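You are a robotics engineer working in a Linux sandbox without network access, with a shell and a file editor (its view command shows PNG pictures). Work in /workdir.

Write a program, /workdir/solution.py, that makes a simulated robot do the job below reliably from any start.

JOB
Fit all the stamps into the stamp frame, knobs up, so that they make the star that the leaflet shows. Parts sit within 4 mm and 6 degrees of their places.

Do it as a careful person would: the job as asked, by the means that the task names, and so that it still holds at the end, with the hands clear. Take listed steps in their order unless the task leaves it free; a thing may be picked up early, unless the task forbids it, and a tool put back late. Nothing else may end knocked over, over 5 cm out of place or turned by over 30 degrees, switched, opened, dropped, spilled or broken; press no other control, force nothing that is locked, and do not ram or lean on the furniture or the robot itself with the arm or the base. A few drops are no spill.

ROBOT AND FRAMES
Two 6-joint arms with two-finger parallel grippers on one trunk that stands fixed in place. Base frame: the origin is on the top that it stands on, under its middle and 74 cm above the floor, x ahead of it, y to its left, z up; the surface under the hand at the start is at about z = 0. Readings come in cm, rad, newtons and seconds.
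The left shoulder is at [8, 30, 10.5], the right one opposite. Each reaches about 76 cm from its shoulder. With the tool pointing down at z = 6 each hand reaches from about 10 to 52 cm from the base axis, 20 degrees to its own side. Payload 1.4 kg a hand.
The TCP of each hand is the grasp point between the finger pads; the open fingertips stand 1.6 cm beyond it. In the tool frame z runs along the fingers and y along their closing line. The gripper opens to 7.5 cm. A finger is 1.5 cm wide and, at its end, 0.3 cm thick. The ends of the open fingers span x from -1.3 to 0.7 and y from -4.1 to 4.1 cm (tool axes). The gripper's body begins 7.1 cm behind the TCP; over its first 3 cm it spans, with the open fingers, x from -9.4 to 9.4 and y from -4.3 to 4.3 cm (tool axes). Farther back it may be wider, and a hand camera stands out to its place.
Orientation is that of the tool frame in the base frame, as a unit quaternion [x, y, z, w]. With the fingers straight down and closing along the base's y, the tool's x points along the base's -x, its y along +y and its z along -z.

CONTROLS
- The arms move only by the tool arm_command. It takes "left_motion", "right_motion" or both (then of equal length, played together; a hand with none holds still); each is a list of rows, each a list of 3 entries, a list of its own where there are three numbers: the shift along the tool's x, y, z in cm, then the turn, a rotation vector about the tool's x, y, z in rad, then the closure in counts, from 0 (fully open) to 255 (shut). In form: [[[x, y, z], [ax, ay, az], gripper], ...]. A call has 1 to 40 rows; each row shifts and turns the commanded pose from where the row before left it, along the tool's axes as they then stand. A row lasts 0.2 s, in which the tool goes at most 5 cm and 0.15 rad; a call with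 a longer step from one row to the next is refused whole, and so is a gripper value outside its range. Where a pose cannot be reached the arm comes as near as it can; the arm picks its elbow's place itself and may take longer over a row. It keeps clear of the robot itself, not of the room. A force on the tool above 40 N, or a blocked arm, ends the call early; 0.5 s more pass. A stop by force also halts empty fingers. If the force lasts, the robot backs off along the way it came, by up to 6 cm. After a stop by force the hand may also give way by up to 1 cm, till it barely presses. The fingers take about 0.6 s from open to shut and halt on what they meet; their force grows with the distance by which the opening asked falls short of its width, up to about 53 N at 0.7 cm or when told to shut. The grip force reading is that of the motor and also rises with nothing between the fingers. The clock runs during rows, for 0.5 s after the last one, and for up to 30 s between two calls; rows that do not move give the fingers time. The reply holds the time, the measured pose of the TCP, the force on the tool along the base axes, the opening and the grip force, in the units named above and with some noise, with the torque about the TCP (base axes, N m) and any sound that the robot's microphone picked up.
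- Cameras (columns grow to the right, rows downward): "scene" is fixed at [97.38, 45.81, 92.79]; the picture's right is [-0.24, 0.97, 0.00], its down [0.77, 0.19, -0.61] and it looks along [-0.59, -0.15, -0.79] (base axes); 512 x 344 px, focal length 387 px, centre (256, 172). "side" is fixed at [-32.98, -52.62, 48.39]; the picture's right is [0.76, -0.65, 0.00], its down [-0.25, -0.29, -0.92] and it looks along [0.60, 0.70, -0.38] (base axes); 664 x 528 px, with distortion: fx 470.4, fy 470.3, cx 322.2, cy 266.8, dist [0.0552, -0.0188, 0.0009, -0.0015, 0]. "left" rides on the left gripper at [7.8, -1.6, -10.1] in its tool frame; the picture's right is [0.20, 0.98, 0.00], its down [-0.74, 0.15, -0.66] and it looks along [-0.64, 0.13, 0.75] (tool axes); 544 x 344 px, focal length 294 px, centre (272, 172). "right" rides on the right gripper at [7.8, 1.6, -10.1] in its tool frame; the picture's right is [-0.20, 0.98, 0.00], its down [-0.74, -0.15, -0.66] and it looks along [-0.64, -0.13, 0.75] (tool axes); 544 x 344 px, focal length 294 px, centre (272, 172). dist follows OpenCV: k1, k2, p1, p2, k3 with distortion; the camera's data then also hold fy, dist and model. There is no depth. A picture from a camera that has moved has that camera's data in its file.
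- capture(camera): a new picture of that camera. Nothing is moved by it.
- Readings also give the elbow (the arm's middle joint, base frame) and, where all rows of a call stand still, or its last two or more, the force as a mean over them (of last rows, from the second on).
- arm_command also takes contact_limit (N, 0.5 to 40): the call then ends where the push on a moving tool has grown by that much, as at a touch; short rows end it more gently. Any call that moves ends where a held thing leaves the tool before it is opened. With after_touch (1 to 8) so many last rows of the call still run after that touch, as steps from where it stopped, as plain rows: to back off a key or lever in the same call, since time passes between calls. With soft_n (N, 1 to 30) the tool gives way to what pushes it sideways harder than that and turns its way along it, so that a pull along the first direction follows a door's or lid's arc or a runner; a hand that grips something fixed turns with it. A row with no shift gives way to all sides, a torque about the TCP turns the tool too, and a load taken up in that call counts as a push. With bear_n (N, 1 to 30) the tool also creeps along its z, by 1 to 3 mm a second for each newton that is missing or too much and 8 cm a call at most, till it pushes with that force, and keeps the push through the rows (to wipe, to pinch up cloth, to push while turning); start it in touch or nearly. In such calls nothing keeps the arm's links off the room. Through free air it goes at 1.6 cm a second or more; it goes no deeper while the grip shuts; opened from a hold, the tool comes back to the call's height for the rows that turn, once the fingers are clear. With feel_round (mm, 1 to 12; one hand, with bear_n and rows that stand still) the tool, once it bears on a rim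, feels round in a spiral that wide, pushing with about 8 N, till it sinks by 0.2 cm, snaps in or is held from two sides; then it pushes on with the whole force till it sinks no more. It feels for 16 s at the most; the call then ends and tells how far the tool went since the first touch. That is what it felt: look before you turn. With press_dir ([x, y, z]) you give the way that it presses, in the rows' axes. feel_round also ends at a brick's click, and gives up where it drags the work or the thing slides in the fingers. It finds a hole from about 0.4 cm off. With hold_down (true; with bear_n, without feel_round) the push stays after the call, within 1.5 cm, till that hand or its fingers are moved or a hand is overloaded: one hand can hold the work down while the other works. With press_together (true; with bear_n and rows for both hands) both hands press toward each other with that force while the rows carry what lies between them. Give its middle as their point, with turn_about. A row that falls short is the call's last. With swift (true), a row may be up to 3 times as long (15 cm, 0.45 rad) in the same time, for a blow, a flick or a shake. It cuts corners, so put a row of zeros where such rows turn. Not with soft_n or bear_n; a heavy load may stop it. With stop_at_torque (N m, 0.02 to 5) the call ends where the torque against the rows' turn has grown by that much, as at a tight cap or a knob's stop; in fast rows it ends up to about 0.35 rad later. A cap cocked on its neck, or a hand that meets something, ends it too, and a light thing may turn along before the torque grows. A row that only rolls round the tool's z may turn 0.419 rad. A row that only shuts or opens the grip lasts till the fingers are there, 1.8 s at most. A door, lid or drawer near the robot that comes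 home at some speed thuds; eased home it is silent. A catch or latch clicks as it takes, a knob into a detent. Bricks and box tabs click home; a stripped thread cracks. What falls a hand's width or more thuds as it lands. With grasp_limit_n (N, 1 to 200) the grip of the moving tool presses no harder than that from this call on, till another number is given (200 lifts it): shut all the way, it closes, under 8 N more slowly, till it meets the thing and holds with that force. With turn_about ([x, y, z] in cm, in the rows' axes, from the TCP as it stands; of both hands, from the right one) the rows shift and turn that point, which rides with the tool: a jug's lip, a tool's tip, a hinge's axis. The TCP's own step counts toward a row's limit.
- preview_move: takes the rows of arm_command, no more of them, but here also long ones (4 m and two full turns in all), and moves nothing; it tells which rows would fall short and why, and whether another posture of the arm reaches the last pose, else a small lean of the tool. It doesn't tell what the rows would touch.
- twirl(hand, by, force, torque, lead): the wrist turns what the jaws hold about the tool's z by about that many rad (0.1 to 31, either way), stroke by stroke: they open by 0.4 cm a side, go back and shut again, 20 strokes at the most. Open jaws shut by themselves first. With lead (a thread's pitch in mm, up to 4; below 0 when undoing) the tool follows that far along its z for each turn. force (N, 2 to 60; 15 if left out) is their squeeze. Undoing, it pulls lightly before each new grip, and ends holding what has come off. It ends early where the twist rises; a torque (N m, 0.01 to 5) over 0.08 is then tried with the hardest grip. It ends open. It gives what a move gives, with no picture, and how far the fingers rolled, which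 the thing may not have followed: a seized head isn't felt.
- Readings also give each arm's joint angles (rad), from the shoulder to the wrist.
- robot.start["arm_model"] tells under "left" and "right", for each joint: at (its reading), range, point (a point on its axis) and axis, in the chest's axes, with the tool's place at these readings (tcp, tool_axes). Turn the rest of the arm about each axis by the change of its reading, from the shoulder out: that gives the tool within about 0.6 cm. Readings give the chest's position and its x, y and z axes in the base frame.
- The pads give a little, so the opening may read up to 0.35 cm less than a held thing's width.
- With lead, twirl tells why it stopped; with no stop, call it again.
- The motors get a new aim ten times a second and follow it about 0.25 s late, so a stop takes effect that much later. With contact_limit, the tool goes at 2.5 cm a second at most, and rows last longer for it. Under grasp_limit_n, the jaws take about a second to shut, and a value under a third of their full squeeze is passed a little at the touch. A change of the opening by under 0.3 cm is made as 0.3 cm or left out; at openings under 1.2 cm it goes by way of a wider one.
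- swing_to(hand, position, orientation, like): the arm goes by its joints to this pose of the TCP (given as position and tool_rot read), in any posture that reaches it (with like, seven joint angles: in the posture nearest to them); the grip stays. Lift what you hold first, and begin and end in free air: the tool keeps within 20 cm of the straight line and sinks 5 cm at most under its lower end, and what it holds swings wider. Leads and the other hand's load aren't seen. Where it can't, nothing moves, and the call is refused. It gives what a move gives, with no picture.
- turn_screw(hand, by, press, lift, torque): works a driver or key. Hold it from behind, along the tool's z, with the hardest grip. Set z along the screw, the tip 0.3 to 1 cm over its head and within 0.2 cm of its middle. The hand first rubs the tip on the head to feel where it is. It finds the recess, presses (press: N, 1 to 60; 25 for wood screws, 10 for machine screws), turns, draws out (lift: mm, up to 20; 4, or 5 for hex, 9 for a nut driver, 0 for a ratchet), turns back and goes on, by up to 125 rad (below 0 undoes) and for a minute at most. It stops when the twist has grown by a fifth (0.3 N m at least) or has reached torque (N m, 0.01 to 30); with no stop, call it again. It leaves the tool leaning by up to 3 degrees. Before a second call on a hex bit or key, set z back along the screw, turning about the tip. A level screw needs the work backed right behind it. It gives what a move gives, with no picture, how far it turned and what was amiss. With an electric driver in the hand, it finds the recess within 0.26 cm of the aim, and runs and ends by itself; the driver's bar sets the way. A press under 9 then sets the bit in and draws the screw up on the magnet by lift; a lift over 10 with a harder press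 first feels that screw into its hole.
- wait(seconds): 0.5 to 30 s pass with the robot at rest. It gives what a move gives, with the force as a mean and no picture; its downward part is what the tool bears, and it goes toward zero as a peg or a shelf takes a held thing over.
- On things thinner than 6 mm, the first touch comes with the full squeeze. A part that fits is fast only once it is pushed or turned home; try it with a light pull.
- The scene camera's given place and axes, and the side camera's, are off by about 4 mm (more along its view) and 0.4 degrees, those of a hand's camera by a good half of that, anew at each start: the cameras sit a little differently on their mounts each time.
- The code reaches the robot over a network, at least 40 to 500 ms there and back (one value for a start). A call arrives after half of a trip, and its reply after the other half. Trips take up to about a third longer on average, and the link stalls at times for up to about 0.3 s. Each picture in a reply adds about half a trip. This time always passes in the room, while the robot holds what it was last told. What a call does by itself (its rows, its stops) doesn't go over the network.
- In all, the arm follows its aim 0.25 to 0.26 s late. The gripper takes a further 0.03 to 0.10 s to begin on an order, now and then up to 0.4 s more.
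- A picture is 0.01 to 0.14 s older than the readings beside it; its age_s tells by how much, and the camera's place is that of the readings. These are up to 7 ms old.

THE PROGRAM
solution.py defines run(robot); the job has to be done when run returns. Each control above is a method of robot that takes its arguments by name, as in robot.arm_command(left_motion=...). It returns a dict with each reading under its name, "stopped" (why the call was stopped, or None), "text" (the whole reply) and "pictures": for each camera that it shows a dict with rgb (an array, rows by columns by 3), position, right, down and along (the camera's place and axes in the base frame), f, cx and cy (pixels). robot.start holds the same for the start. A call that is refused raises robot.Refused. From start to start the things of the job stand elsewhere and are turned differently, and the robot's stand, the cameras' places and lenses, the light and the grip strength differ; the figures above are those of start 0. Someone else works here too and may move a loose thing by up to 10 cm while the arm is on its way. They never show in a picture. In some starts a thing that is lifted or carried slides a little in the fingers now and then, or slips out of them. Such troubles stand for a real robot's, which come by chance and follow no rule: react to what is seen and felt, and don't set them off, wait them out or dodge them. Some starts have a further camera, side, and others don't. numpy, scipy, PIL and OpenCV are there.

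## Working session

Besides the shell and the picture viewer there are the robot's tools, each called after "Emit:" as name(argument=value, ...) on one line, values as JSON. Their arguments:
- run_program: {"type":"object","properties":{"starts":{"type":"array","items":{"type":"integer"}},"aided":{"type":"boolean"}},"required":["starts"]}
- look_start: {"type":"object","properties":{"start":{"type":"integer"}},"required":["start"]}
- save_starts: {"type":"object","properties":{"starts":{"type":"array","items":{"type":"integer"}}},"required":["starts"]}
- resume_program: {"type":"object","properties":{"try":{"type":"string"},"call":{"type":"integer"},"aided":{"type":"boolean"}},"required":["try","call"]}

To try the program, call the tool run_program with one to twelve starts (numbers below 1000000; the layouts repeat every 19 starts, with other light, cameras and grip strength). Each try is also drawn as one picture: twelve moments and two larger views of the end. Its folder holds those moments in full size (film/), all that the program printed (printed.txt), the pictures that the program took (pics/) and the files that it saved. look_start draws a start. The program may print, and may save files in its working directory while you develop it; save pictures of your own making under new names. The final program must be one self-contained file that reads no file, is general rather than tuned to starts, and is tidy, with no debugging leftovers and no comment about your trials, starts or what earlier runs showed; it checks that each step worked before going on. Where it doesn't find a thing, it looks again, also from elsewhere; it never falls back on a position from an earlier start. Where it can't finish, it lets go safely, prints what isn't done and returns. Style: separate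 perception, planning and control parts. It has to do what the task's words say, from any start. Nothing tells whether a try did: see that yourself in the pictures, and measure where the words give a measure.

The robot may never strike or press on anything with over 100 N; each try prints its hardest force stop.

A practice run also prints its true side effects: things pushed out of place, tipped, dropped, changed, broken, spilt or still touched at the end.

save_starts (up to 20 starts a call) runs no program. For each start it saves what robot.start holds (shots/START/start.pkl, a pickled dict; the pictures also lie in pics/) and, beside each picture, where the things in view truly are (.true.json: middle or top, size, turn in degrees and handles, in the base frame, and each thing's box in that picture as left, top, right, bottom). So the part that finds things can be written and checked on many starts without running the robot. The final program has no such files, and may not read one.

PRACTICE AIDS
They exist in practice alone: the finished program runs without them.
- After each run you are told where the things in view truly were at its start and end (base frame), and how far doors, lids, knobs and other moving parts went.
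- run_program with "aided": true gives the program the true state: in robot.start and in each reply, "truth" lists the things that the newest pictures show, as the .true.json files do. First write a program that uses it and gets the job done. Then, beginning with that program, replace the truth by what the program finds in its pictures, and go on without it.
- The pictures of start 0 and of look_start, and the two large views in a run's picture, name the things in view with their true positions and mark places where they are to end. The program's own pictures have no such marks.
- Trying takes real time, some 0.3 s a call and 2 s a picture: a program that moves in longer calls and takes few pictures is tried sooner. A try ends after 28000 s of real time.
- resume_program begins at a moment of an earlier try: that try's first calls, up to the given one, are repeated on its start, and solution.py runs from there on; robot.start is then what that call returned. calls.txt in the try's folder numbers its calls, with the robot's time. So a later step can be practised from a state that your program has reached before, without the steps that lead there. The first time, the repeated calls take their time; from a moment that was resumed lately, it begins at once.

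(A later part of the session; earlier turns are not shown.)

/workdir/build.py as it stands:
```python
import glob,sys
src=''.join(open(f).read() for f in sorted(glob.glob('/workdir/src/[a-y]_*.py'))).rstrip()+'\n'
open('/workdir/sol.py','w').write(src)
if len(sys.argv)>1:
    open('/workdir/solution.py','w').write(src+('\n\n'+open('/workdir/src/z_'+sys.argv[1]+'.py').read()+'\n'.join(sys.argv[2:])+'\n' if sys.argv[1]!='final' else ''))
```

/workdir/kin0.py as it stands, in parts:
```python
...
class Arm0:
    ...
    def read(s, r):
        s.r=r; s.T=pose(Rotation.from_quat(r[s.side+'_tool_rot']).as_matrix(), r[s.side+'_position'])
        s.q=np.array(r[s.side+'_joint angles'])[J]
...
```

```bash
cd /workdir; cat src/g_moves.py
```

```text
# ======================================================================================
# Planning: which stamp goes where, and in which grip
# ======================================================================================

PICK_OPENING, RELEASE_OPENING = 3.5, 2.6
GRIP_TILTS = np.radians([-20, -10, 0, 10, 20, 28, 35, 42, 48, 52, 55, 58, 60, 62])
RESTING_TILTS = np.radians([-20, 52])     # within these the tool can stand a stamp upright
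RESTING_LEAN = 0.35                       # and within this sideways
SEATED_SHIFT, SEATED_TURN, SEATED_SLOPE = 0.33, np.radians(4.5), np.radians(3)
ENTRY_ROOM, LEAST_ROOM, SNUG_ROOM = 0.35, 0.12, -0.02
MOST_FUMBLES = 3
PLACING_TILTS = np.radians([21, 36])      # the steepest grips for the frame: preferred, at need


@dataclass(eq=False)
class Move:
    """One stamp's way, to a place in the frame or to a free spot on the table."""
    arm: ArmModel
    stamp: Body
    grip: np.ndarray              # the tool's pose in the stamp's frame
    place: Place = None
    turn: np.ndarray = None       # which of its like-looking turns the stamp gets at the place
    spot: np.ndarray = None
    cost: float = 0.0


def misfit(shape, placed, wanted):
    """How far, seen from above, the plate's corners are from where they are wanted, at most."""
    return norm((plate_corners(shape, placed) - plate_corners(shape, wanted))[..., :2]).max(-1)


def lies_in(stamp, frame, place):
    """Whether a stamp lies flat on the frame's floor, near enough to a pose to be slid there."""
    return stamp.parent is frame and misfit(stamp.shape, stamp.pose, place) < 1.2 \
        and plate_corners(stamp.shape, stamp.pose)[:, 2].max() < FRAME_FLOOR + 0.35


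def polygon_gap(a, b):
    """The gap between convex polygons (..., n, 2), negative where they overlap."""
    def beyond(a, b):
        normals = unit((np.roll(a, -1, -2) - a)[..., ::-1] * [1, -1])
        heights = ((b[..., None, :, :] - a[..., None, :]) * normals[..., None, :]).sum(-1)
        return heights.min(-1).max(-1)

    return np.maximum(beyond(a, b), beyond(b, a))


def roomiest(place, neighbours, wanted):
    """The pose in the frame near a place's target that has up to so much room, and its room."""
    shape, best = STAMPS[place.colour], place.target
    steps = np.linspace(-1, 1, 17)
    grid = stack(steps[:, None, None], steps[:, None], 0.03 * steps[::4]).reshape(-1, 3)
    for scale in (1, 0.15):
        poses = best @ level_pose(*(scale * grid).T)
        corners = plate_corners(shape, poses)[..., :2]
        room = FRAME_INNER / 2 - np.abs(corners).max((1, 2))
        for other in neighbours:
            if norm(other.pose[:2, 3] - best[:2, 3]) < other.shape.radius + shape.radius + 1:
                room = np.minimum(room, polygon_gap(corners, plate_corners(other.shape, other.pose)[:, :2]))
        k = np.argmax(np.minimum(room, wanted) - 0.1 * misfit(shape, poses, place.target))
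        best = poses[k]
    return best, room[k]


def knob_grips(arm):
    """Poses of the tool in a stamp's frame that pinch its knob, and what each one's tilt costs.

    The flattest take it high up with the fingertips and are rolled, to keep the camera off the table."""
    heading, tilt = (grid.ravel() for grid in np.meshgrid(np.radians(np.arange(0, 360, 7.5)), GRIP_TILTS))
    flat, roll = ramp(tilt, *np.radians([53, 58])), 5 * np.maximum(0, tilt - np.radians(57.8))
    pinch = stack(-0.15, 0, 0.5 + 0.45 * np.sin(tilt) + 0.2 * flat)
    grips = (tool_pose(stack(0, 0, KNOB_MIDDLE + 0.3 * flat), heading, tilt)
             @ level_pose(0, 0, np.sign(arm.mount[1, 3]) * roll) @ pose(-pinch) @ inverse(arm.fingers.pose))
    return grips, 6 * (tilt - 0.1) ** 2 + 5 * roll


def righting_grips(arm, shape, placed):
    """The same for a tumbled stamp: its knob is pinched from any side, or else its plate by the faces."""
    heading, tilt = (grid.ravel() for grid in np.meshgrid(np.radians(np.arange(0, 360, 10)),
                                                          np.radians(np.arange(-60, 101, 10))))
    pinch = stack(-0.15, 0, 0.5 + 0.55 * np.abs(np.sin(tilt)))
    on_knob = tool_pose(KNOB_MIDDLE * Z, heading, tilt) @ pose(-pinch)
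    rim = np.vstack([shape.outline, (shape.outline + np.roll(shape.outline, 1, 0)) / 2])
    on_plate = np.array([tool_pose((0.72 * x, 0.72 * y, PLATE / 2), np.arctan2(-y, -x) + turn, QUARTER)
                         @ level_pose(0, 0, roll, -0.9) for x, y in rim
                         for turn in np.linspace(-1.2, 1.2, 13) for roll in (QUARTER, -QUARTER)])
    grips = np.vstack([on_knob, on_plate, on_plate @ pose(-0.3 * Z)]) @ inverse(arm.fingers.pose)
    costs = np.r_[3 * (tilt - np.clip(tilt, *RESTING_TILTS)) ** 2 + 0.5 * tilt ** 2,
                  np.repeat([8, 10], len(on_plate))]
    return grips, costs + 4 * np.arccos(np.clip(-(placed @ grips)[:, 2, 2], -1, 1)) ** 2


def resting(shape, grip):
    """A held stamp's pose just over a spot, as upright as the tool can hold it down there."""
    x, y, z = grip[2, :3]
    tilt = np.clip(np.arctan2(-x, ramp(abs(y), 0.5, 0.8) - z), *RESTING_TILTS)
    lean = np.arcsin(np.clip(y, -RESTING_LEAN, RESTING_LEAN))
    up = grip[:3, :3] @ about(Y, tilt) @ about(X, lean) @ -Z
    leaning = pose(rotation=about(unit(np.cross(up, Z)), np.arccos(np.clip(up[2], -1, 1))))
    return pose((0.25 - plate_corners(shape, leaning)[:, 2].min()) * Z) @ leaning


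def strain(arm, tools):
    """How awkward it is for the arm to come down to each pose; infinite if it can't."""
    q = arm.readings_for(np.stack([tools, hovering(tools)]))
    room = joint_room(arm, q).min(0) - JOINT_MARGIN - 0.03
    cost = 0.04 / (np.maximum(room, 0) + 0.03) + 0.15 * q[0, ..., 5] ** 2 + (q[0, ..., 4] - QUARTER) ** 2
    return np.where(room > 0, cost, np.inf)


def cheapest_first(costs, most):
    order = np.argsort(costs, axis=None)[:most]
    return [np.unravel_index(k, costs.shape) for k in order if np.isfinite(costs.flat[k])]


class Planner:
    """Chooses the next move from what the world shows."""

    def __init__(self, world):
        self.world = world
        self.layouts = {way: star_places(way) for way in (True, False)}
        self.failed = []                          # moves that didn't work
        self.fumbles = collections.Counter()      # how often in a row an arm did not get a stamp
        self.resettings = collections.Counter()   # how often each seated stamp was set anew

    def failures(self, stamp=None, place=None):
        return sum(move.stamp is stamp or place is not None and move.place is place for move in self.failed)

    @property
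    def places(self):
        return self.layouts[bool(self.world.red_on_right >= 0)]

    def in_frame(self):
        return [stamp for stamp in self.world.stamps
                if stamp.parent is self.world.frame and not stamp.missed]

    def seated(self):
        """The stamps that lie flat in their places, by place."""
        seats = {}
        for stamp, place in itertools.product(self.in_frame(), self.places):
            if stamp.shape.name == place.colour:
                offset = inverse(place.nominal) @ stamp.pose
                turn = np.angle(np.exp(1j * stamp.shape.turns * yaw_of(offset))) / stamp.shape.turns
                if norm(offset[:3, 3]) < SEATED_SHIFT and abs(turn) < SEATED_TURN \
                        and slope_of(offset) < SEATED_SLOPE:
                    seats[place] = stamp
        return seats

    def open_places(self):
        """The empty places of the leaflet's first unfinished step."""
        seats = self.seated()
        empty = [place for place in self.places if place not in seats]
        return [place for place in empty if place.colour == empty[0].colour]

    def due_stamps(self):
        """The loose stamps that the leaflet's first unfinished step asks for."""
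        colours = {place.colour for place in self.open_places()}
        return [stamp for stamp in self.world.stamps
                if stamp.parent is None and not stamp.missed and stamp.shape.name in colours]

    def space(self, arm, opening, ignoring=()):
        """The space of an arm once the other is parked."""
        others = []
        for other in self.world.arms.values():
            if other is not arm:
                tools = [] if other.parked else parking_poses(self.world, other)
                others.append(other.solids(other.readings_for(tools[0]) if len(tools) else None, ARM_MARGIN))
        return Space(self.world, arm, opening, others, ignoring)

    def entry(self, place, stamp, wanted=ENTRY_ROOM):
        return roomiest(place, [other for other in self.in_frame() if other is not stamp], wanted)

    def grips(self, arm, stamp, placed):
        """The grips in which the arm could have the stamp, and their costs."""
        if stamp.parent is arm and placed is None:
            return inverse(stamp.pose)[None], np.zeros(1)
        placed = stamp.placed() if placed is None else placed
        grips, costs = righting_grips(arm, stamp.shape, placed) if tumbled(placed) else knob_grips(arm)
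        for failed in self.failed:
            if failed.stamp is stamp and failed.arm is arm:
                costs = costs + 2 * np.exp(-norm(to_twist(inverse(failed.grip) @ grips)[:, 3:]) / 0.3)
        return grips, costs + strain(arm, placed @ grips)

    def arms_for(self, stamp):
        if isinstance(stamp.parent, ArmModel):
            return [stamp.parent]
        return [arm for arm in self.world.arms.values() if self.fumbles[arm, stamp] < MOST_FUMBLES]

    def to_frame(self, stamp, places, tilt, spot=None):
        """The best move that takes a stamp straight to one of the places, from a spot if given."""
        moves, held = [], spot is None and isinstance(stamp.parent, ArmModel)
        if held and stamp.pivoted:
            return None
        source = stamp.placed() if spot is None else spot
        ends = list(itertools.product(places, stamp.shape.like_turns))
        goals = np.array([self.world.frame.placed() @ place.target @ turn for place, turn in ends])
        extras = np.array([0.7 * self.failures(place=place)
                           - 3 * lies_in(stamp, self.world.frame, place.nominal @ turn) for place, turn in ends])
        for arm in self.arms_for(stamp) if spot is None else self.world.arms.values():
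            grips, costs = self.grips(arm, stamp, spot)
            usable = np.isfinite(costs) & (grips[:, 2, 2] < -np.cos(tilt + 0.15 * held))
            if not usable.any():
                continue
            grips = grips[usable]
            costs = costs[usable] + strain(arm, goals[:, None] @ grips) + extras[:, None]
            picking = self.space(arm, PICK_OPENING, [stamp])
            placing = self.space(arm, RELEASE_OPENING, [stamp])
            for end, k in cheapest_first(costs, 150):
                if (held or picking.lets_take(stamp.shape, source, grips[k], 0.1)) \
                        and placing.lets_down(goals[end] @ grips[k], -0.2 if held else 0.1):
                    moves.append(Move(arm, stamp, grips[k], *ends[end], cost=costs[end, k]))
                    break
        return min(moves, key=lambda move: move.cost, default=None)

    def best_grip(self, arm, stamp, ignoring=()):
        grips, costs = self.grips(arm, stamp, None)
        space = self.space(arm, PICK_OPENING, [stamp, *ignoring])
        for k in cheapest_first(costs, 400):
            if stamp.parent is arm or space.lets_take(stamp.shape, stamp.placed(), grips[k]):
                return Move(arm, stamp, grips[k], cost=costs[k])
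        return None

    def free_spots(self, stamp):
        """Spots on the table with room for the stamp, and how unhandy each is for the frame's arm."""
        world = self.world
        spots = stack(np.arange(12, 50, 2.0)[:, None],
                      world.leaflet.placed()[1, 3] + np.arange(-42, 43, 2.0), 0).reshape(-1, 3)
        room = distance_to(world.solids(but=stamp), spots + Z) - stamp.shape.radius
        reach = {arm: norm(spots - arm.base) for arm in world.arms.values()}
        free = (room > 1.2) & (np.min(list(reach.values()), 0) > 13 + stamp.shape.radius)
        if stamp.parent is None:
            free &= norm(spots - stamp.pose[:3, 3]) > 8
        placer = min(reach, key=lambda arm: norm(world.frame.placed()[:3, 3] - arm.base))
        costs = ((reach[placer] - 30) / 12) ** 2 + 1.5 / np.clip(room, 1, 4)
        for failed in self.failed:
            if failed.spot is not None:
                costs = costs + 2 * np.exp(-norm(spots - failed.spot[:3, 3]) / 5)
        return spots[free], (costs + norm(spots - stamp.placed()[:3, 3]) / 60)[free]

    def to_table(self, stamp, places=(), tilt=None):
        """The best move to a free spot; given places, to one from which the stamp gets there."""
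        moves = [move for arm in self.arms_for(stamp) if (move := self.best_grip(arm, stamp))]
        spots, unhandy = self.free_spots(stamp)
        goals = pose(spots[:, None], about(Z, np.radians(np.arange(0, 360, 20))))
        for move in sorted(moves, key=lambda move: move.cost):
            grip = squared(move.grip)
            tools = goals @ resting(stamp.shape, grip) @ grip
            costs = unhandy[:, None] + strain(move.arm, tools)
            space, trials = self.space(move.arm, PICK_OPENING, [stamp]), 0
            for k in cheapest_first(costs, 400):
                if trials < 25 and space.lets_down(tools[k], 0.1):
                    trials += 1
                    if not places or self.to_frame(stamp, places, tilt, goals[k]):
                        move.spot, move.cost = goals[k], move.cost + costs[k]
                        return move
        return None

    def deliver(self, stamps, places):
        """The best move that brings one of the stamps to one of the places, or nearer to it."""
        stamps = sorted(stamps, key=self.failures)
        for tilt in PLACING_TILTS:
            moves = [move for stamp in stamps if (move := self.to_frame(stamp, places, tilt))]
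            if moves:
                return min(moves, key=lambda move: move.cost + self.failures(move.stamp))
            for stamp in stamps:
                if move := self.to_table(stamp, places, tilt):
                    return move
        return None

    def make_way(self, stamps, movable):
        """A move that takes away a movable stamp which is in the way of picking one of these."""
        for stamp, arm in itertools.product(stamps, self.world.arms.values()):
            if wish := self.best_grip(arm, stamp, movable):
                for other in movable:
                    alone = self.space(arm, PICK_OPENING, [s for s in movable if s is not other] + [stamp])
                    if other is not stamp and not alone.lets_take(stamp.shape, stamp.placed(), wish.grip) \
                            and (move := self.to_table(other)):
                        return move
        return None

    def crowding(self, places):
        """A seated stamp that has to be set better before these places have room, with its place."""
        for place in places:
            if self.entry(place, None)[1] < LEAST_ROOM:
                offsets = {seat: min(misfit(stamp.shape, stamp.pose, seat.target @ turn)
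                                     for turn in stamp.shape.like_turns) - 0.05 * self.resettings[stamp]
                           for seat, stamp in self.seated().items()
                           if self.entry(place, stamp)[1] > self.entry(place, None)[1] + 0.005}
                if offsets and max(offsets.values()) > 0.06:
                    return max(offsets, key=offsets.get)
        return None

    def strays(self):
        """The stamps that lie in the frame out of place, or anywhere askew, the highest first."""
        seated = self.seated().values()
        strays = [stamp for stamp in self.world.stamps if not stamp.missed and stamp not in seated
                  and (stamp.parent is self.world.frame or slope_of(stamp.pose) > 0.15 or stamp.pose[2, 3] > 0.8)]
        return sorted(strays, key=lambda stamp: self.failures(stamp) - stamp.placed()[2, 3])

    def next_move(self):
        """The next move of an empty hand, if any. Strays at the frame come first, at whatever trouble."""
        world, places, seats = self.world, self.open_places(), self.seated()
        for stray in self.strays():
            if move := self.move_for(stray):
                return move
        hindering = [stray for stray in self.strays() if distance_to(world.frame.solids(), stray.whereabouts()) < 6]
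        if hindering and world.daring < 1:
            return None
        if move := self.make_way(hindering, world.stamps):
            return move
        if seat := self.crowding(places):
            self.resettings[seats[seat]] += 1
            if move := self.to_frame(seats[seat], [seat], PLACING_TILTS[-1]):
                return move
        loose = [stamp for stamp in world.stamps if stamp.parent is None]
        return self.deliver(self.due_stamps(), places) or self.make_way(self.due_stamps(), loose)

    def move_for(self, stamp):
        """Where a held or stray stamp goes: to a place that it is in or whose step has come, else aside."""
        due, seats = self.open_places(), self.seated()
        places = [place for place in self.places if place.colour == stamp.shape.name and place not in seats
                  and (place in due or any(lies_in(stamp, self.world.frame, place.nominal @ turn)
                                           for turn in stamp.shape.like_turns))
                  and self.entry(place, stamp)[1] > 0]
        return (places and self.deliver([stamp], places)) or self.to_table(stamp)
```

```bash
cd /workdir; cat src/h_control.py
```

```text
# ======================================================================================
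# Control: driving the arms
# ======================================================================================

FRICTION = np.array([5, 13, 10.5, 7.5, 7.5, 6]) / 1000      # how far each joint trails its command
BRISK, GENTLE, ROW_TURN, MOST_ROWS = 4.0, 1.5, 0.135, 40    # cm and rad a row, rows a call
EMPTY_GRIP = 0.7                  # narrower than this, the fingers hold no knob


class Setback(Exception):
    """A step did not work, and the job has to be planned anew from where it stands."""


class Driver:
    """Sends the arms along paths, and keeps the world in step with the readings and pictures."""

    def __init__(self, robot, world):
        self.robot, self.world = robot, world
        self.told = {arm: arm.joints for arm in world.arms.values()}
        self.closure = dict.fromkeys(self.told, 0)
        self.trim = dict.fromkeys(self.told, 0.0)

    def look(self, arm):
        return self.world.observe(arm, self.robot.capture(camera=arm.side)["pictures"][arm.side])

    def start_afresh(self, arm):
        """After a stop, the next rows count from where the arm stands."""
        self.told[arm], self.trim[arm] = arm.joints, 0.0

    def send(self, arm, twists, **options):
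        rows = [[twist[:3].tolist(), twist[3:].tolist(), self.closure[arm]] for twist in twists]
        arm.parked = False
        try:
            reply = self.robot.arm_command(**{arm.side + "_motion": rows}, **options)
        except self.robot.Refused as refusal:
            self.start_afresh(arm)
            raise Setback(str(refusal)) from refusal
        for each in self.told:
            each.opening = reply[each.side + "_grip_width"]
            each.moved_to(read_pose(reply, each.side))
        if reply["stopped"] or "out of reach" in reply["text"] or "would meet" in reply["text"]:
            self.start_afresh(arm)
            raise Setback(reply["stopped"] or "the arm fell short")
        if self.world.held_by(arm) and arm.opening < EMPTY_GRIP:
            raise Setback("the stamp has slipped out")

    def set_opening(self, arm, opening):
        """Sets the opening that the fingers take from the next row on."""
        self.closure[arm] = round(255 * (1 - opening / FULL_OPENING))

    def grip(self, arm, opening):
        self.set_opening(arm, opening)
        self.send(arm, np.zeros((2, 6)))

    def follow(self, arm, legs, pace=1.0):
        """Runs along legs of true poses, each joint's command leading by that joint's friction."""
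        stops = [arm.joints]
        for leg in legs:
            q = np.vstack([stops[-1], arm.readings_for(leg[1:])])
            tools = chain(arm.base, q)[0]
            twists = to_twist(inverse(tools[:-1]) @ tools[1:])
            step = pace * np.where(leg[1:, 2, 3] < TRAVEL_HEIGHT - 2.5, GENTLE, BRISK)
            rows = np.r_[0, np.maximum(norm(twists[:, :3]) / step, norm(twists[:, 3:]) / ROW_TURN).cumsum()]
            if rows[-1] > 0.02 or leg is legs[-1]:
                shares = np.linspace(0, rows[-1], 2 + int(rows[-1]))[1:]
                stops += list(stack(*(np.interp(shares, rows, joint) for joint in q.T)))
            if rows[-1] > 2:
                stops.append(stops[-1])
        change = np.diff(stops, axis=0) / FRICTION
        commands = stops[1:] + FRICTION * change / (np.abs(change) + 0.12)
        self.play(arm, commands)
        self.set_trim(arm, self.trim[arm] + 0.3 * np.clip(arm.joints - stops[-1], -FRICTION, FRICTION))

    def set_trim(self, arm, trim):
        """Later commands make up for this much by which the joints came to rest off their aims."""
        trim = np.clip(trim, -1.2 * FRICTION, 1.2 * FRICTION)
        self.told[arm], self.trim[arm] = self.told[arm] + trim - self.trim[arm], trim

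    def play(self, arm, commands):
        """Sends joint commands as rows; a step that is too long for one row is split."""
        joints = [self.told[arm]]
        for command in commands:
            twist = to_twist(inverse(chain(arm.base, joints[-1])[0]) @ chain(arm.base, command)[0])
            parts = 1 + int(max(norm(twist[:3]) / 4.7, norm(twist[3:]) / 0.145))
            joints += list(np.linspace(joints[-1], command, parts + 1)[1:])
        tools = chain(arm.base, np.array(joints))[0]
        twists = to_twist(inverse(tools[:-1]) @ tools[1:])
        for first in range(0, len(twists), MOST_ROWS):
            self.told[arm] = joints[min(first + MOST_ROWS, len(twists))]
            self.send(arm, twists[first:first + MOST_ROWS])

    def shift(self, arm, tool, pace=1.0):
        self.follow(arm, [straight(arm.placed(), tool)], pace)

    def rise(self, arm):
        """Lifts the tool clear of the stamps, as far as the joints allow."""
        way = straight(arm.placed(), above(arm.placed()), 12)
        within = (joint_room(arm, arm.readings_for(way)) > JOINT_MARGIN) | (way[:, 2, 3] < TRAVEL_HEIGHT + 0.1)
        self.shift(arm, way[np.flatnonzero(within).max(initial=0)])

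    def touch_down(self, arm):
        """Lowers the tool until it, or what it holds, rests on something."""
        tool = arm.placed()
        step = np.r_[-0.5 * tool[2, :3], 0, 0, 0]
        try:
            self.send(arm, np.tile(step, (int(np.clip(2 * (tool[2, 3] - 2), 1, MOST_ROWS)), 1)),
                      contact_limit=10)
        except Setback:
            pass
        self.start_afresh(arm)

    def come_down(self, arm, tool):
        """Goes from a viewing pose to above the tool's pose, and down to it."""
        self.follow(arm, [straight(arm.placed(), hovering(tool)), straight(hovering(tool), tool)])

    def space(self, arm):
        others = [other.solids(growth=ARM_MARGIN) for other in self.told if other is not arm]
        return Space(self.world, arm, max(arm.opening, PICK_OPENING), others)

    def travel(self, arm, goal):
        """Goes to a goal at travel height; False, and nothing moves, if no way there is free."""
        space = self.space(arm)
        legs = space.clearance(goal[None])[0] > 0 and space.route(goal)
        if legs:
            self.set_trim(arm, self.trim[arm] / 2)
            self.trim[arm] = 0.0
            self.follow(arm, legs)
        return bool(legs)

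    def park(self, arm):
        if not arm.parked:
            self.set_opening(arm, 0)
            any(self.travel(arm, tool) for tool in parking_poses(self.world, arm))
            arm.parked = True

    def clear_for(self, arm):
        for other in self.told:
            if other is not arm:
                self.park(other)


# ======================================================================================
# Control: the job
# ======================================================================================

MOST_STEPS, MOST_SETBACKS, MOST_RETRIES, MOST_ENTRIES, MOST_VIEWS = 110, 40, 3, 3, 45
OVER_PLATES, INSIDE, OVER_FLOOR = PLATE + 0.3, 0.45, 0.2    # heights of a stamp over the floor


class Job:
    def __init__(self, robot):
        self.world = World(robot.start)
        self.planner, self.driver = Planner(self.world), Driver(robot, self.world)
        self.active = self.world.arms["left"]
        self.retries = 0          # with the stamp that is held, in its present grip
        self.unfound = []         # the shapes that the last search left lacking
        for arm in self.world.arms.values():
            self.world.observe(arm, robot.start["pictures"][arm.side])

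    def use(self, arm):
        self.active = arm
        self.driver.clear_for(arm)

    def search(self):
        """Looks over the table from ever new places until nothing is lacking."""
        search, holding = Search(self.world), self.world.held_by(self.active)
        for _ in range(MOST_VIEWS):
            lacking = self.world.lacking()
            if all(shape in self.unfound or holding and shape.is_stamp for shape in lacking):
                return
            for arm, tool in search.views(self.active):
                if (arm is self.active or not holding) \
                        and self.planner.space(arm, 0).clearance(tool[None])[0] > 0:
                    self.use(arm)
                    self.driver.set_opening(arm, 0)
                    if self.driver.travel(arm, tool):
                        self.driver.look(arm)
                        search.note(arm)
                        break
        self.unfound = self.world.lacking()

    def go_to_view(self, arm, tool):
        """Travels to where the camera shows the spot at which the tool is to work."""
        views = [viewing(tool, farther) for farther in (0, 3, 6)] + [above(tool)]
        if not any(self.driver.travel(arm, view) for view in views):
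            raise Setback("no way is free")

    def see(self, arm, *bodies):
        """Takes a picture in which these bodies have to show, from a little aside at need."""
        for aside in (0, 1, -2):
            if aside:
                self.driver.shift(arm, pose(0.4 * Z) @ arm.placed() @ level_pose(0, 0, 0.03 * aside))
            fits = self.driver.look(arm).fits
            unseen = [body for body in bodies if not any(body in (b, b.parent) for b in fits)]
            if not unseen:
                return
            if any(body.missed for body in unseen):
                break
        raise Setback(f"the {unseen[0].shape.name} one isn't where it was expected")

    def take_hold(self, move):
        """Finds the stamp once more, brings the fingers round its knob and shuts them."""
        arm, stamp, driver = move.arm, move.stamp, self.driver

        def aim(since, allowed):
            placed, space = stamp.placed(), self.planner.space(arm, PICK_OPENING, [stamp])
            sunk = (plate_corners(stamp.shape, since) - plate_corners(stamp.shape, placed))[:, 2]
            if stamp.missed or misfit(stamp.shape, placed, since) > allowed or sunk.max() > 0.8 \
                    or not space.lets_take(stamp.shape, placed, move.grip, -0.3):
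                raise Setback("the stamp lies differently than planned")
            return placed @ move.grip

        self.planner.fumbles[arm, stamp] += 1
        self.use(arm)
        driver.set_opening(arm, PICK_OPENING)
        self.go_to_view(arm, stamp.placed() @ move.grip)
        before = stamp.placed()
        self.see(arm, stamp)
        aim(before, 2.5)
        driver.come_down(arm, lead_in(stamp.placed(), move.grip))
        before = stamp.placed()
        driver.look(arm)
        tool = aim(before, 1.0)
        for _ in range(4):
            driver.shift(arm, tool)
            miss = norm(arm.placed()[:3, 3] - tool[:3, 3])
            if miss < (0.1 if stamp.parent else 0.2):
                break
        if miss > 0.45:
            raise Setback("the fingers did not get to the knob")
        driver.grip(arm, 0)
        if not EMPTY_GRIP < arm.opening < 2 * KNOB_RADIUS + 0.4:
            raise Setback("the fingers did not close on the knob")
        self.world.take_up(stamp, arm)
        self.retries = self.planner.fumbles[arm, stamp] = 0

    def pick(self, move):
        self.take_hold(move)
        self.driver.rise(move.arm)
        self.driver.look(move.arm)

    def watch(self, move):
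        """Takes a picture on the way down; for the frame, the stamp has to be held as it was taken."""
        self.see(move.arm, *((move.stamp, self.world.frame) if move.place else ()))
        if move.place and move.stamp.pivoted:
            raise Setback("the stamp has tipped in the fingers")

    def steer(self, move, goal, tolerance, looks):
        """Brings the held stamp to goal() by readings and pictures; returns what it is off by."""
        arm, stamp = move.arm, move.stamp

        def error():
            corners = plate_corners(stamp.shape, stamp.placed()) - plate_corners(stamp.shape, wanted)
            return max(norm(corners[:, :2]).max(), np.abs(corners[:, 2]).max() / 3)

        wanted = goal()
        for _ in range(looks):
            for _ in range(4):
                self.driver.shift(arm, wanted @ inverse(stamp.pose))
                if error() < 0.8 * tolerance:
                    break
            self.watch(move)
            wanted = goal()
            if error() < tolerance:
                break
        return error()

    def over_place(self, move, height, room=ENTRY_ROOM):
        """The stamp's pose at a height over its place, shifted so that it has up to so much room."""
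        entry = self.planner.entry(move.place, move.stamp, room)[0]
        return self.world.frame.placed() @ pose(height * Z) @ entry @ move.turn

    def enter(self, move):
        """Lines the stamp up and takes it down past its neighbours' edges; False if it stays out."""
        arm, stamp = move.arm, move.stamp
        room = self.planner.entry(move.place, stamp)[1]
        if room < 0:
            raise Setback("the place has no room")
        if self.steer(move, lambda: self.over_place(move, OVER_PLATES),
                      np.clip(0.5 * room, 0.06, 0.2), 4) > max(room, 0.15):
            return False
        for height in (PLATE - 0.1, PLATE - 0.4, PLATE - 0.7) * bool(room < 0.3) + (INSIDE,):
            wanted = self.over_place(move, height)
            self.driver.shift(arm, wanted @ inverse(stamp.pose), 0.4)
            if stamp.placed()[2, 3] > wanted[2, 3] + 0.35:
                break
        self.see(arm, stamp)
        corners = plate_corners(stamp.shape, inverse(self.world.frame.placed()) @ stamp.placed())
        return corners[:, 2].max() < FRAME_FLOOR + INSIDE + 0.4

    def settle(self, move):
        """Slides the held stamp, just over the floor, snugly into its place and lets go of it."""
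        self.steer(move, lambda: self.over_place(move, OVER_FLOOR, SNUG_ROOM), 0.07, 3)
        self.let_go(move.arm)
        self.see(move.arm, move.stamp)
        if self.planner.seated().get(move.place) is not move.stamp:
            raise Setback("the stamp does not sit in its place")

    def put_in_frame(self, move):
        arm, stamp = move.arm, move.stamp
        expected = self.over_place(move, 0)
        self.go_to_view(arm, expected @ inverse(stamp.pose))
        self.watch(move)
        if misfit(stamp.shape, self.over_place(move, 0), expected) > 1.5 or FRAME in self.world.lacking():
            raise Setback("the frame has moved")
        self.driver.come_down(arm, self.over_place(move, OVER_PLATES + 0.5) @ inverse(stamp.pose))
        for _ in range(MOST_ENTRIES):
            if self.enter(move):
                return self.settle(move)
            rise = self.over_place(move, OVER_PLATES + 0.5)[2, 3] - stamp.placed()[2, 3]
            self.driver.shift(arm, pose(rise * Z) @ arm.placed())
            self.see(arm, stamp)
        raise Setback("the stamp does not go in")

    def readjust(self, move):
        """Moves a stamp that is already between its neighbours, without lifting it out."""
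        self.take_hold(move)
        self.driver.look(move.arm)
        self.settle(move)

    def put_on_table(self, move):
        arm, stamp = move.arm, move.stamp

        def over_spot():
            return move.spot @ resting(stamp.shape, inverse(stamp.pose))

        self.go_to_view(arm, over_spot() @ inverse(stamp.pose))
        self.driver.look(arm)
        if not (norm(self.planner.free_spots(stamp)[0] - move.spot[:3, 3]) < 2.5).any():
            raise Setback("the spot is not free")
        self.driver.come_down(arm, raised(over_spot() @ inverse(stamp.pose), 1.0))
        self.steer(move, over_spot, 0.15, 2)
        self.let_go(arm)
        self.driver.look(arm)

    def let_go(self, arm):
        stamp = self.world.held_by(arm)
        if slope_of(stamp.placed()) > 0.7:
            self.world.lose(stamp)
        else:
            self.world.put_down(stamp)
        self.driver.grip(arm, RELEASE_OPENING)
        self.go_to_view(arm, arm.placed())
        self.world.daring = 0.0

    def recover(self):
        """Gets the active hand back up after a setback, and notes a stamp that it has lost."""
        arm = self.active
        stamp, low = self.world.held_by(arm), arm.placed()[2, 3] < TRAVEL_HEIGHT - 1
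        lost = stamp and arm.opening < EMPTY_GRIP
        if lost:
            self.world.lose(stamp)
        if low and not self.world.held_by(arm):
            self.driver.grip(arm, max(RELEASE_OPENING, arm.opening + 0.4 * (arm.opening < PICK_OPENING - 0.5)))
        if low or lost:
            self.driver.rise(arm)
        if low or stamp:
            self.driver.look(arm)

    def inspect(self):
        """Looks at the whole frame once more; True if every stamp still sits in its place."""
        since = self.world.pictures
        arm, middle = self.active, self.world.frame.placed()[:3, 3]
        self.driver.set_opening(arm, 0)
        ahead = np.arctan2(*(middle - arm.base)[1::-1])
        for heading in ahead + np.array([0.7, -0.7, 0, 1.3, -1.3]):
            back = about(Z, heading) @ (-2 * X)
            if self.driver.travel(arm, tool_pose(middle + back + 14 * Z, heading, 0.15)):
                self.driver.look(arm)
            if all(stamp.last_seen > since for stamp in self.planner.in_frame()):
                break
        return not self.planner.open_places()

    def step(self):
        """Does the next thing that the job needs; True once it is done."""
        world, planner = self.world, self.planner
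        if world.frame and not planner.open_places() and self.inspect():
            return True
        self.search()
        stamp = world.held_by(self.active)
        if stamp:
            self.retries += 1
            move = self.retries <= MOST_RETRIES and planner.move_for(stamp)
        else:
            move = world.frame and world.leaflet and planner.open_places() and planner.next_move()
            if not move:
                self.think_again()
                raise Setback("no stamp can be fetched")
            stamp = move.stamp
            if move.place and lies_in(stamp, world.frame, move.place.nominal @ move.turn):
                self.attempt(self.readjust, move)
                return False
            self.attempt(self.pick, move)
            move = (move.place and planner.to_frame(stamp, [move.place], PLACING_TILTS[-1])
                    or planner.move_for(stamp))
        if not (move := move or planner.to_table(stamp)):
            raise Setback("the stamp can't be put anywhere")
        self.attempt(self.put_in_frame if move.place else self.put_on_table, move)
        return False

    def think_again(self):
        """With no move left: searches anew, narrows the margins, and at last doubts what was found."""
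        self.unfound = []
        self.planner.fumbles.clear()
        for stamp in self.planner.due_stamps():
            stamp.doubted = self.world.daring == 1
        self.world.daring = min(1.0, self.world.daring + 0.5)

    def attempt(self, action, move):
        try:
            action(move)
        except Setback:
            self.planner.failed.append(move)
            raise

    def work(self):
        setbacks, recovered = 0, True
        for _ in range(MOST_STEPS):
            try:
                if not recovered:
                    self.recover()
                recovered = True
                if self.step():
                    return
            except (Setback, np.linalg.LinAlgError) as setback:
                print("Setback:", setback)
                setbacks, recovered = setbacks + 1, False
                if setbacks > MOST_SETBACKS:
                    return

    def put_aside(self):
        """Lays a held stamp on a free spot of the table."""
        stamp = self.world.held_by(self.active)
        if stamp and (move := self.planner.to_table(stamp)):
            self.put_on_table(move)

    def set_down(self):
        """Lowers a held stamp right where it is and lets go of it."""
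        if self.world.held_by(self.active):
            self.driver.touch_down(self.active)
            self.let_go(self.active)

    def finish(self):
        """Lets go of what is held, takes the hands away and tells what is left undone."""
        parkings = [functools.partial(self.driver.park, arm) for arm in self.world.arms.values()]
        for action in (self.recover, self.put_aside, self.set_down, self.recover, *parkings):
            try:
                action()
            except Setback as setback:
                print("Setback:", setback)
        seats = self.planner.seated()
        undone = [place.colour for place in self.planner.places if place not in seats]
        print("Not in place: " + ", ".join(undone) if undone else "All stamps sit in their places.")


def run(robot):
    job = Job(robot)
    try:
        job.work()
    finally:
        job.finish()
```

```bash
cd /workdir; export OMP_NUM_THREADS=1; diff -r src src_bak_016 && echo same; python build.py final; wc -l solution.py; awk '{ if (length($0)>110) c++; if (length($0)>m) m=length($0)} END {print c, m}' solution.py; python -m pyflakes solution.py 2>&1 | head; grep -n "open(\|pickle\|truth\|imwrite\|print(" solution.py; python - <<'E'
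import ast,re,collections
src=open('/workdir/solution.py').read()
t=ast.parse(src)
names=collections.Counter(re.findall(r'[A-Za-z_]\w*',src))
defs=[]
for n in ast.walk(t):
    if isinstance(n,(ast.FunctionDef,ast.ClassDef)): defs.append(n.name)
for n in t.body:
    if isinstance(n,ast.Assign):
        for x in ast.walk(n):
            if isinstance(x,ast.Name) and isinstance(x.ctx,ast.Store): defs.append(x.id)
print([d for d in set(defs) if names[d]<2])
E
cat src/z_dev.py; cat mock.py | head -80
```

```text
same
2270 solution.py
10 117
python3.13: No module named pyflakes
2235:                print("Setback:", setback)
2259:                print("Setback:", setback)
2262:        print("Not in place: " + ", ".join(undone) if undone else "All stamps sit in their places.")
[]
import pickle, time, os, traceback
np.set_printoptions(precision=2,suppress=True,linewidth=200)
class Recorder:
    def __init__(self, robot):
        self._r = robot; self.start = robot.start; self.Refused = robot.Refused
        self.n = 0; self.f = open('log.pkl', 'wb'); self.t=0; self.last={}; self.odd=''
        pickle.dump(('start', {}, dict(robot.start), 0, None), self.f)
    def __getattr__(self, name):
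        fn = getattr(self._r, name)
        def call(**kw):
            t = time.time(); r = fn(**kw); self.n += 1; self.t=r.get('t',self.t); self.last=r
            pickle.dump((name, kw, dict(r), time.time() - t, None), self.f); self.f.flush()
            return r
        return call
REC=None
def say(*a):
    with open('trace.txt','a') as f: print(f'[{REC.n} {REC.t:.0f}s {time.time()-REC.t0:.0f}]',*a,file=f)
def overlay(look,shot,sc=1.5):
    im=cv2.resize(shot['rgb'][...,::-1],None,fx=sc,fy=sc,interpolation=cv2.INTER_CUBIC); pic=look.picture
    cam=inverse(look.arm.camera.placed()); txt=[]
    for b in look.world.things():
        P=cam@b.placed(); e=facing_edges(b.shape,inverse(P)[:3,3]); pts=apply(P,e[:,0]); ok=(pts[:,2]>2)&pic.shows(pts)
        if not ok.any(): continue
        ok&=in_sight(np.zeros(3),pts,np.vstack([look.blockers(b),move_solids(P,b.shape.solids,-.09)]))
        if not ok.any(): continue
        f=look.fits.get(b); col=(0,255,0) if f else (0,0,255) if b.missed else (0,200,255)
        uv=pic.pixels(pts[ok])
        for p in uv: cv2.circle(im,tuple(np.round(((p+.5)*sc-.5)*16).astype(int)),12,col,-1,cv2.LINE_AA,4)
        if f: txt.append((uv.mean(0)*sc,f'{b.shape.name[0]}{f.matched*100:.0f}/{f.colour*100:.0f}'))
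    im=np.ascontiguousarray(im[::-1,::-1])
    for p,t in txt:
        o=(int(im.shape[1]-p[0]),int(im.shape[0]-p[1])); cv2.putText(im,t,o,0,.4,(0,0,0),3,cv2.LINE_AA); cv2.putText(im,t,o,0,.4,(255,255,255),1,cv2.LINE_AA)
    return im
def where(b):
    P=b.placed(); return f'{b.shape.name}#{b.block.start}({P[0,3]:.1f},{P[1,3]:.1f},{P[2,3]:.2f},{np.degrees(yaw_of(P)):.0f}/{np.degrees(slope_of(P)):.1f})'
def patch(cls,name,before=None,after=None):
    old=getattr(cls,name)
    def new(*a,**k):
        if before: before(*a,**k)
        r=old(*a,**k)
        if after: after(r,*a,**k)
        return r
    setattr(cls,name,new)
def seen(look,w,arm,shot):
    os.makedirs('ov',exist_ok=True); cv2.imwrite(f'ov/{REC.n:04d}.jpg',overlay(look,shot))
    h=w.held_by(arm)
    if not h and (o:=odd(getattr(REC,'last',{}))) and o!=getattr(REC,'odd',''): say('TRUTH',o); REC.odd=o
    for k in look.fits:
        if k.shape.is_stamp and k is not h and k.taken is not None and (k.sightings<3 or slope_of(k.pose)>.1): say('FOUND',where(k),k.sightings,round(look.fits[k].matched,2),round(look.fits[k].knob,2),apply(k.placed(),np.array([2*Z]))[0])
    say('  look',arm.side[0],arm.placed()[:3,3],' '.join(f'{k.shape.name[:2]}{"*" if k.sightings==1 else ""}{"H" if k is h else ""}{f.matched*100:.0f}' for k,f in look.fits.items()),'|',' '.join('MISSED '+where(k) for k in w.things() if k.missed),where(h) if h else '',np.round(to_twist(h.pose@about_)[:3],2) if h else '')
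about_=pose(KNOB_MIDDLE*Z)
def tell(tag):
    def f(job,m): say(tag,m.arm.side,where(m.stamp),'tilt',round(np.degrees(np.arccos(-m.grip[2,2]))),'cost',round(m.cost,2),'->',m.place.nominal[:2,3] if m.place else m.spot[:2,3])
    return f
def placed_(r,job,m):
    o=inverse(m.place.target@m.turn)@m.stamp.pose; say('PLACED',m.place.colour,'off',m.stamp.pose[:2,3]-m.place.target[:2,3],round(np.degrees(yaw_of(o)),1),'of',len(job.planner.seated()))
DROP=0
def drop(job,m):
    if not DROP: return
    rng=job.__dict__.setdefault('rng',np.random.default_rng(int(abs(REC.start['left_position'][0]*1e4))))
    if rng.random()>DROP*(.4 if m.stamp.shape.name=='blue' else 1): return
    arm=m.arm; tool=viewing(job.over_place(m,0)@inverse(m.stamp.pose))
    for _ in range(20):
        goal=tool.copy(); goal[:2,3]=job.world.frame.placed()[:2,3]+rng.uniform(-11,11,2)
        if job.driver.travel(arm,goal): break
    else: return
    job.driver.set_opening(arm,2.2); job.driver.shift(arm,pose(np.r_[rng.uniform(-3,3,2),0])@arm.placed())
    say('DROP',where(m.stamp)); REC.tell=2; job.driver.grip(arm,0)
def odd(r):
    return ' '.join(f"{t['name']}{t['centre']}t{t['tilt']}" for t in r.get('truth',[]) if t['name'].endswith('stamp') and (t['tilt']>3 or min(abs(t['centre'][2]-2),abs(t['centre'][2]-3.6))>.3))
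SH={'frame':FRAME,'leaflet':LEAFLET,**STAMPS}
def plain(o,memo):
    if id(o) in memo: return memo[id(o)]
    if isinstance(o,Shape): return ('shape',o.name)
    if isinstance(o,(World,Body,ArmModel,Filter)):
        d=memo[id(o)]={'__cls':type(o).__name__}; d.update({k:plain(v,memo) for k,v in vars(o).items()}); return d
    if isinstance(o,list): return [plain(v,memo) for v in o]
    if isinstance(o,dict): return {k:plain(v,memo) for k,v in o.items()}
    return o
def dump(w):
    os.makedirs('w',exist_ok=True); pickle.dump(plain(w,{}),open(f'w/{REC.n}.pkl','wb'))
def run(robot):
    global REC
    patch(Job,'put_in_frame',drop); patch(Job,'pick',lambda j,m: dump(j.world))
    REC=robot=Recorder(robot); REC.t0=time.time()
    patch(World,'observe',after=seen); patch(Job,'pick',tell('PICK')); patch(Job,'put_in_frame',tell('PUT'),placed_); patch(Job,'readjust',tell('ADJUST'),placed_); patch(Job,'enter',after=lambda r,j,m: say('  enter' if r else 'ENTRY FAILED',round(j.planner.entry(m.place,m.stamp)[1],2))); patch(Job,'put_on_table',tell('RELAY'))
    patch(Job,'steer',after=lambda r,j,m,g,t,*a: say('  steer',round(r,3),'tol',round(t,3)))
    patch(Driver,'grip',after=lambda r,d,arm,o: say('  grip',o,arm.opening))
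    patch(Setback,'__init__',lambda s,*a: (say('SETBACK',*a),dump(job.world)))
    patch(Job,'search',after=lambda r,j: j.world.lacking() and say('LACKING',[s.name for s in j.world.lacking()]))
    job=Job(robot)
    try:
        job.work(); job.finish()
    except Exception:
        say(traceback.format_exc()); print(traceback.format_exc())
    for b in job.world.things(): say(where(b))
import sys,time,traceback; import sol; from sol import *; from viz import truth_poses; from common import start,truth
np.set_printoptions(precision=1,suppress=True,linewidth=200)
class Fake:
    class Refused(Exception): pass
    def __init__(s,i):
        s.start=start(i); s.cmd={k:read_pose(s.start,k) for k in ('left','right')}; s.base={k:np.r_[s.start['arm_model'][k]['point'][0][:2],0] for k in s.cmd}
        s.q={k:joints_of(s.base[k],s.cmd[k]) for k in s.cmd}; s.w={k:7.5 for k in s.cmd}; s.t=0; s.pics=0; s.calls=0
    def capture(s,camera): s.pics+=1; return {'pictures':{camera:None}}
    def arm_command(s,**kw):
        s.calls+=1
        for k,rows in kw.items():
            k=k.split('_')[0]; assert 1<=len(rows)<=40
            for p,r,g in rows:
                assert norm(np.array(p))<=5 and norm(np.array(r))<=.15,(p,r)
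                s.cmd[k]=s.cmd[k]@from_twist(np.r_[p,r]); x=joints_of(s.base[k],s.cmd[k])-s.q[k]; s.q[k]=s.q[k]+x-FRICTION*np.tanh(x/FRICTION); s.t+=.2
            s.w[k]=7.5*(1-g/255); T=chain(s.base[k],s.q[k])[0]
            if s.w[k]<1.4 and any(b.parent is s.world.arms[k] or norm(apply(b.placed(),np.array([3.05*Z]))[0]-T[:3,3])<1.5 for b in s.world.stamps): s.w[k]=1.4
        s.t+=.7; out={'stopped':None,'text':''}
        for k in s.cmd:
            T=chain(s.base[k],s.q[k])[0]; out[k+'_position']=T[:3,3]; out[k+'_tool_rot']=Rotation.from_matrix(T[:3,:3]).as_quat(); out[k+'_grip_width']=s.w[k]
        return out
def layout(i,rng):
    out=[];n=0
    for k,T in truth_poses(truth(i)):
        T=level_pose(*T[:2,3],yaw_of(T))
        if k=='frame': out.append((FRAME,T)); y0=round(T[1,3]/10)*10; out.append((LEAFLET,level_pose(51,y0+1,0)))
        else:
            c={'sq':'blue','lt':'white','ysq':'yellow'}.get(k) or ('red','teal')[(n:=n+1)%2]; out.append((STAMPS[c],T))
    for c,shape in STAMPS.items():
        while sum(s is shape for s,_ in out)<(1 if c=='yellow' else 4):
            p=np.array([rng.uniform(10,52),y0+rng.uniform(-52,52),0])
            if distance_to(np.vstack([move_solids(T,s.solids) for s,T in out]),p+.5*Z)>shape.radius+2 and min(norm(p-[6,30,0]),norm(p-[6,-30,0]),norm(p))>12+shape.radius: out.append((shape,level_pose(*p[:2],rng.uniform(0,6.3))))
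    return out
def main(i,verbose):
    rob=Fake(i); todo=layout(i,np.random.default_rng(i)); log=[]
    def observe(w,arm,shot):
        rob.world=w; w.pictures+=1; cam=arm.camera.placed()
        def vis(shape,T):
            x,y,z=apply(inverse(cam)@T,shape.edges[:,0]).T; ok=(z>3)&(abs(x)<.9*z)&(abs(y)<.57*z)&(norm(stack(x,y,z))<50)
            if arm.opening<1 and not w.held_by(arm): ok&=(abs(x)>.25*z)|(y<.05*z)
            return ok.mean()>(.6 if shape.is_stamp else .2)
        for k,(shape,T) in list(enumerate(todo))[::-1]:
            if vis(shape,T):
                b=Body(shape,None,T); w.filter.add(b,LEVEL); todo.pop(k); w.stamps.append(b) if shape.is_stamp else setattr(w,shape.name,b)
        class L: fits={}
        for b in w.things():
            if vis(b.shape,b.placed()):
                b.sightings+=1; b.last_seen=w.pictures; L.fits[b]=1
                w.red_on_right+=b.shape is LEAFLET; w.frame_lead+=.15*(b.shape is FRAME)
        return L
    World.observe=observe; job=Job(rob)
    for name in ('pick','put_in_frame','put_on_table','search'):
        def wrap(name,old):
            def f(m=None):
                if name=='search':
                    p=rob.pics; old()
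                    if rob.pics>p: log.append(f'search{rob.pics-p}')
                    return
                if verbose: print(name,m.arm.side,m.stamp.shape.name,m.stamp.placed()[:3,3],round(np.degrees(np.arccos(-m.grip[2,2]))),round(m.cost,1),m.place.nominal[:2,3] if m.place else m.spot[:2,3],round(rob.t),round(time.process_time()-t0,1))
                if name=='put_on_table': log.append(f'{m.arm.side[0]}{np.degrees(np.arccos(-m.grip[2,2])):.0f}')
                return old(m)
            return f
        setattr(job,name,wrap(name,getattr(job,name)))
    t0=time.process_time(); sol.MOST_SETBACKS=3
    job.work(); job.finish(); print(i,'t',round(rob.t),'calls',rob.calls,'pics',rob.pics,'cpu',round(time.process_time()-t0),*log,flush=True)
if __name__=='__main__':
    for i in sys.argv[1:]: main(int(i),len(sys.argv)==2)
```

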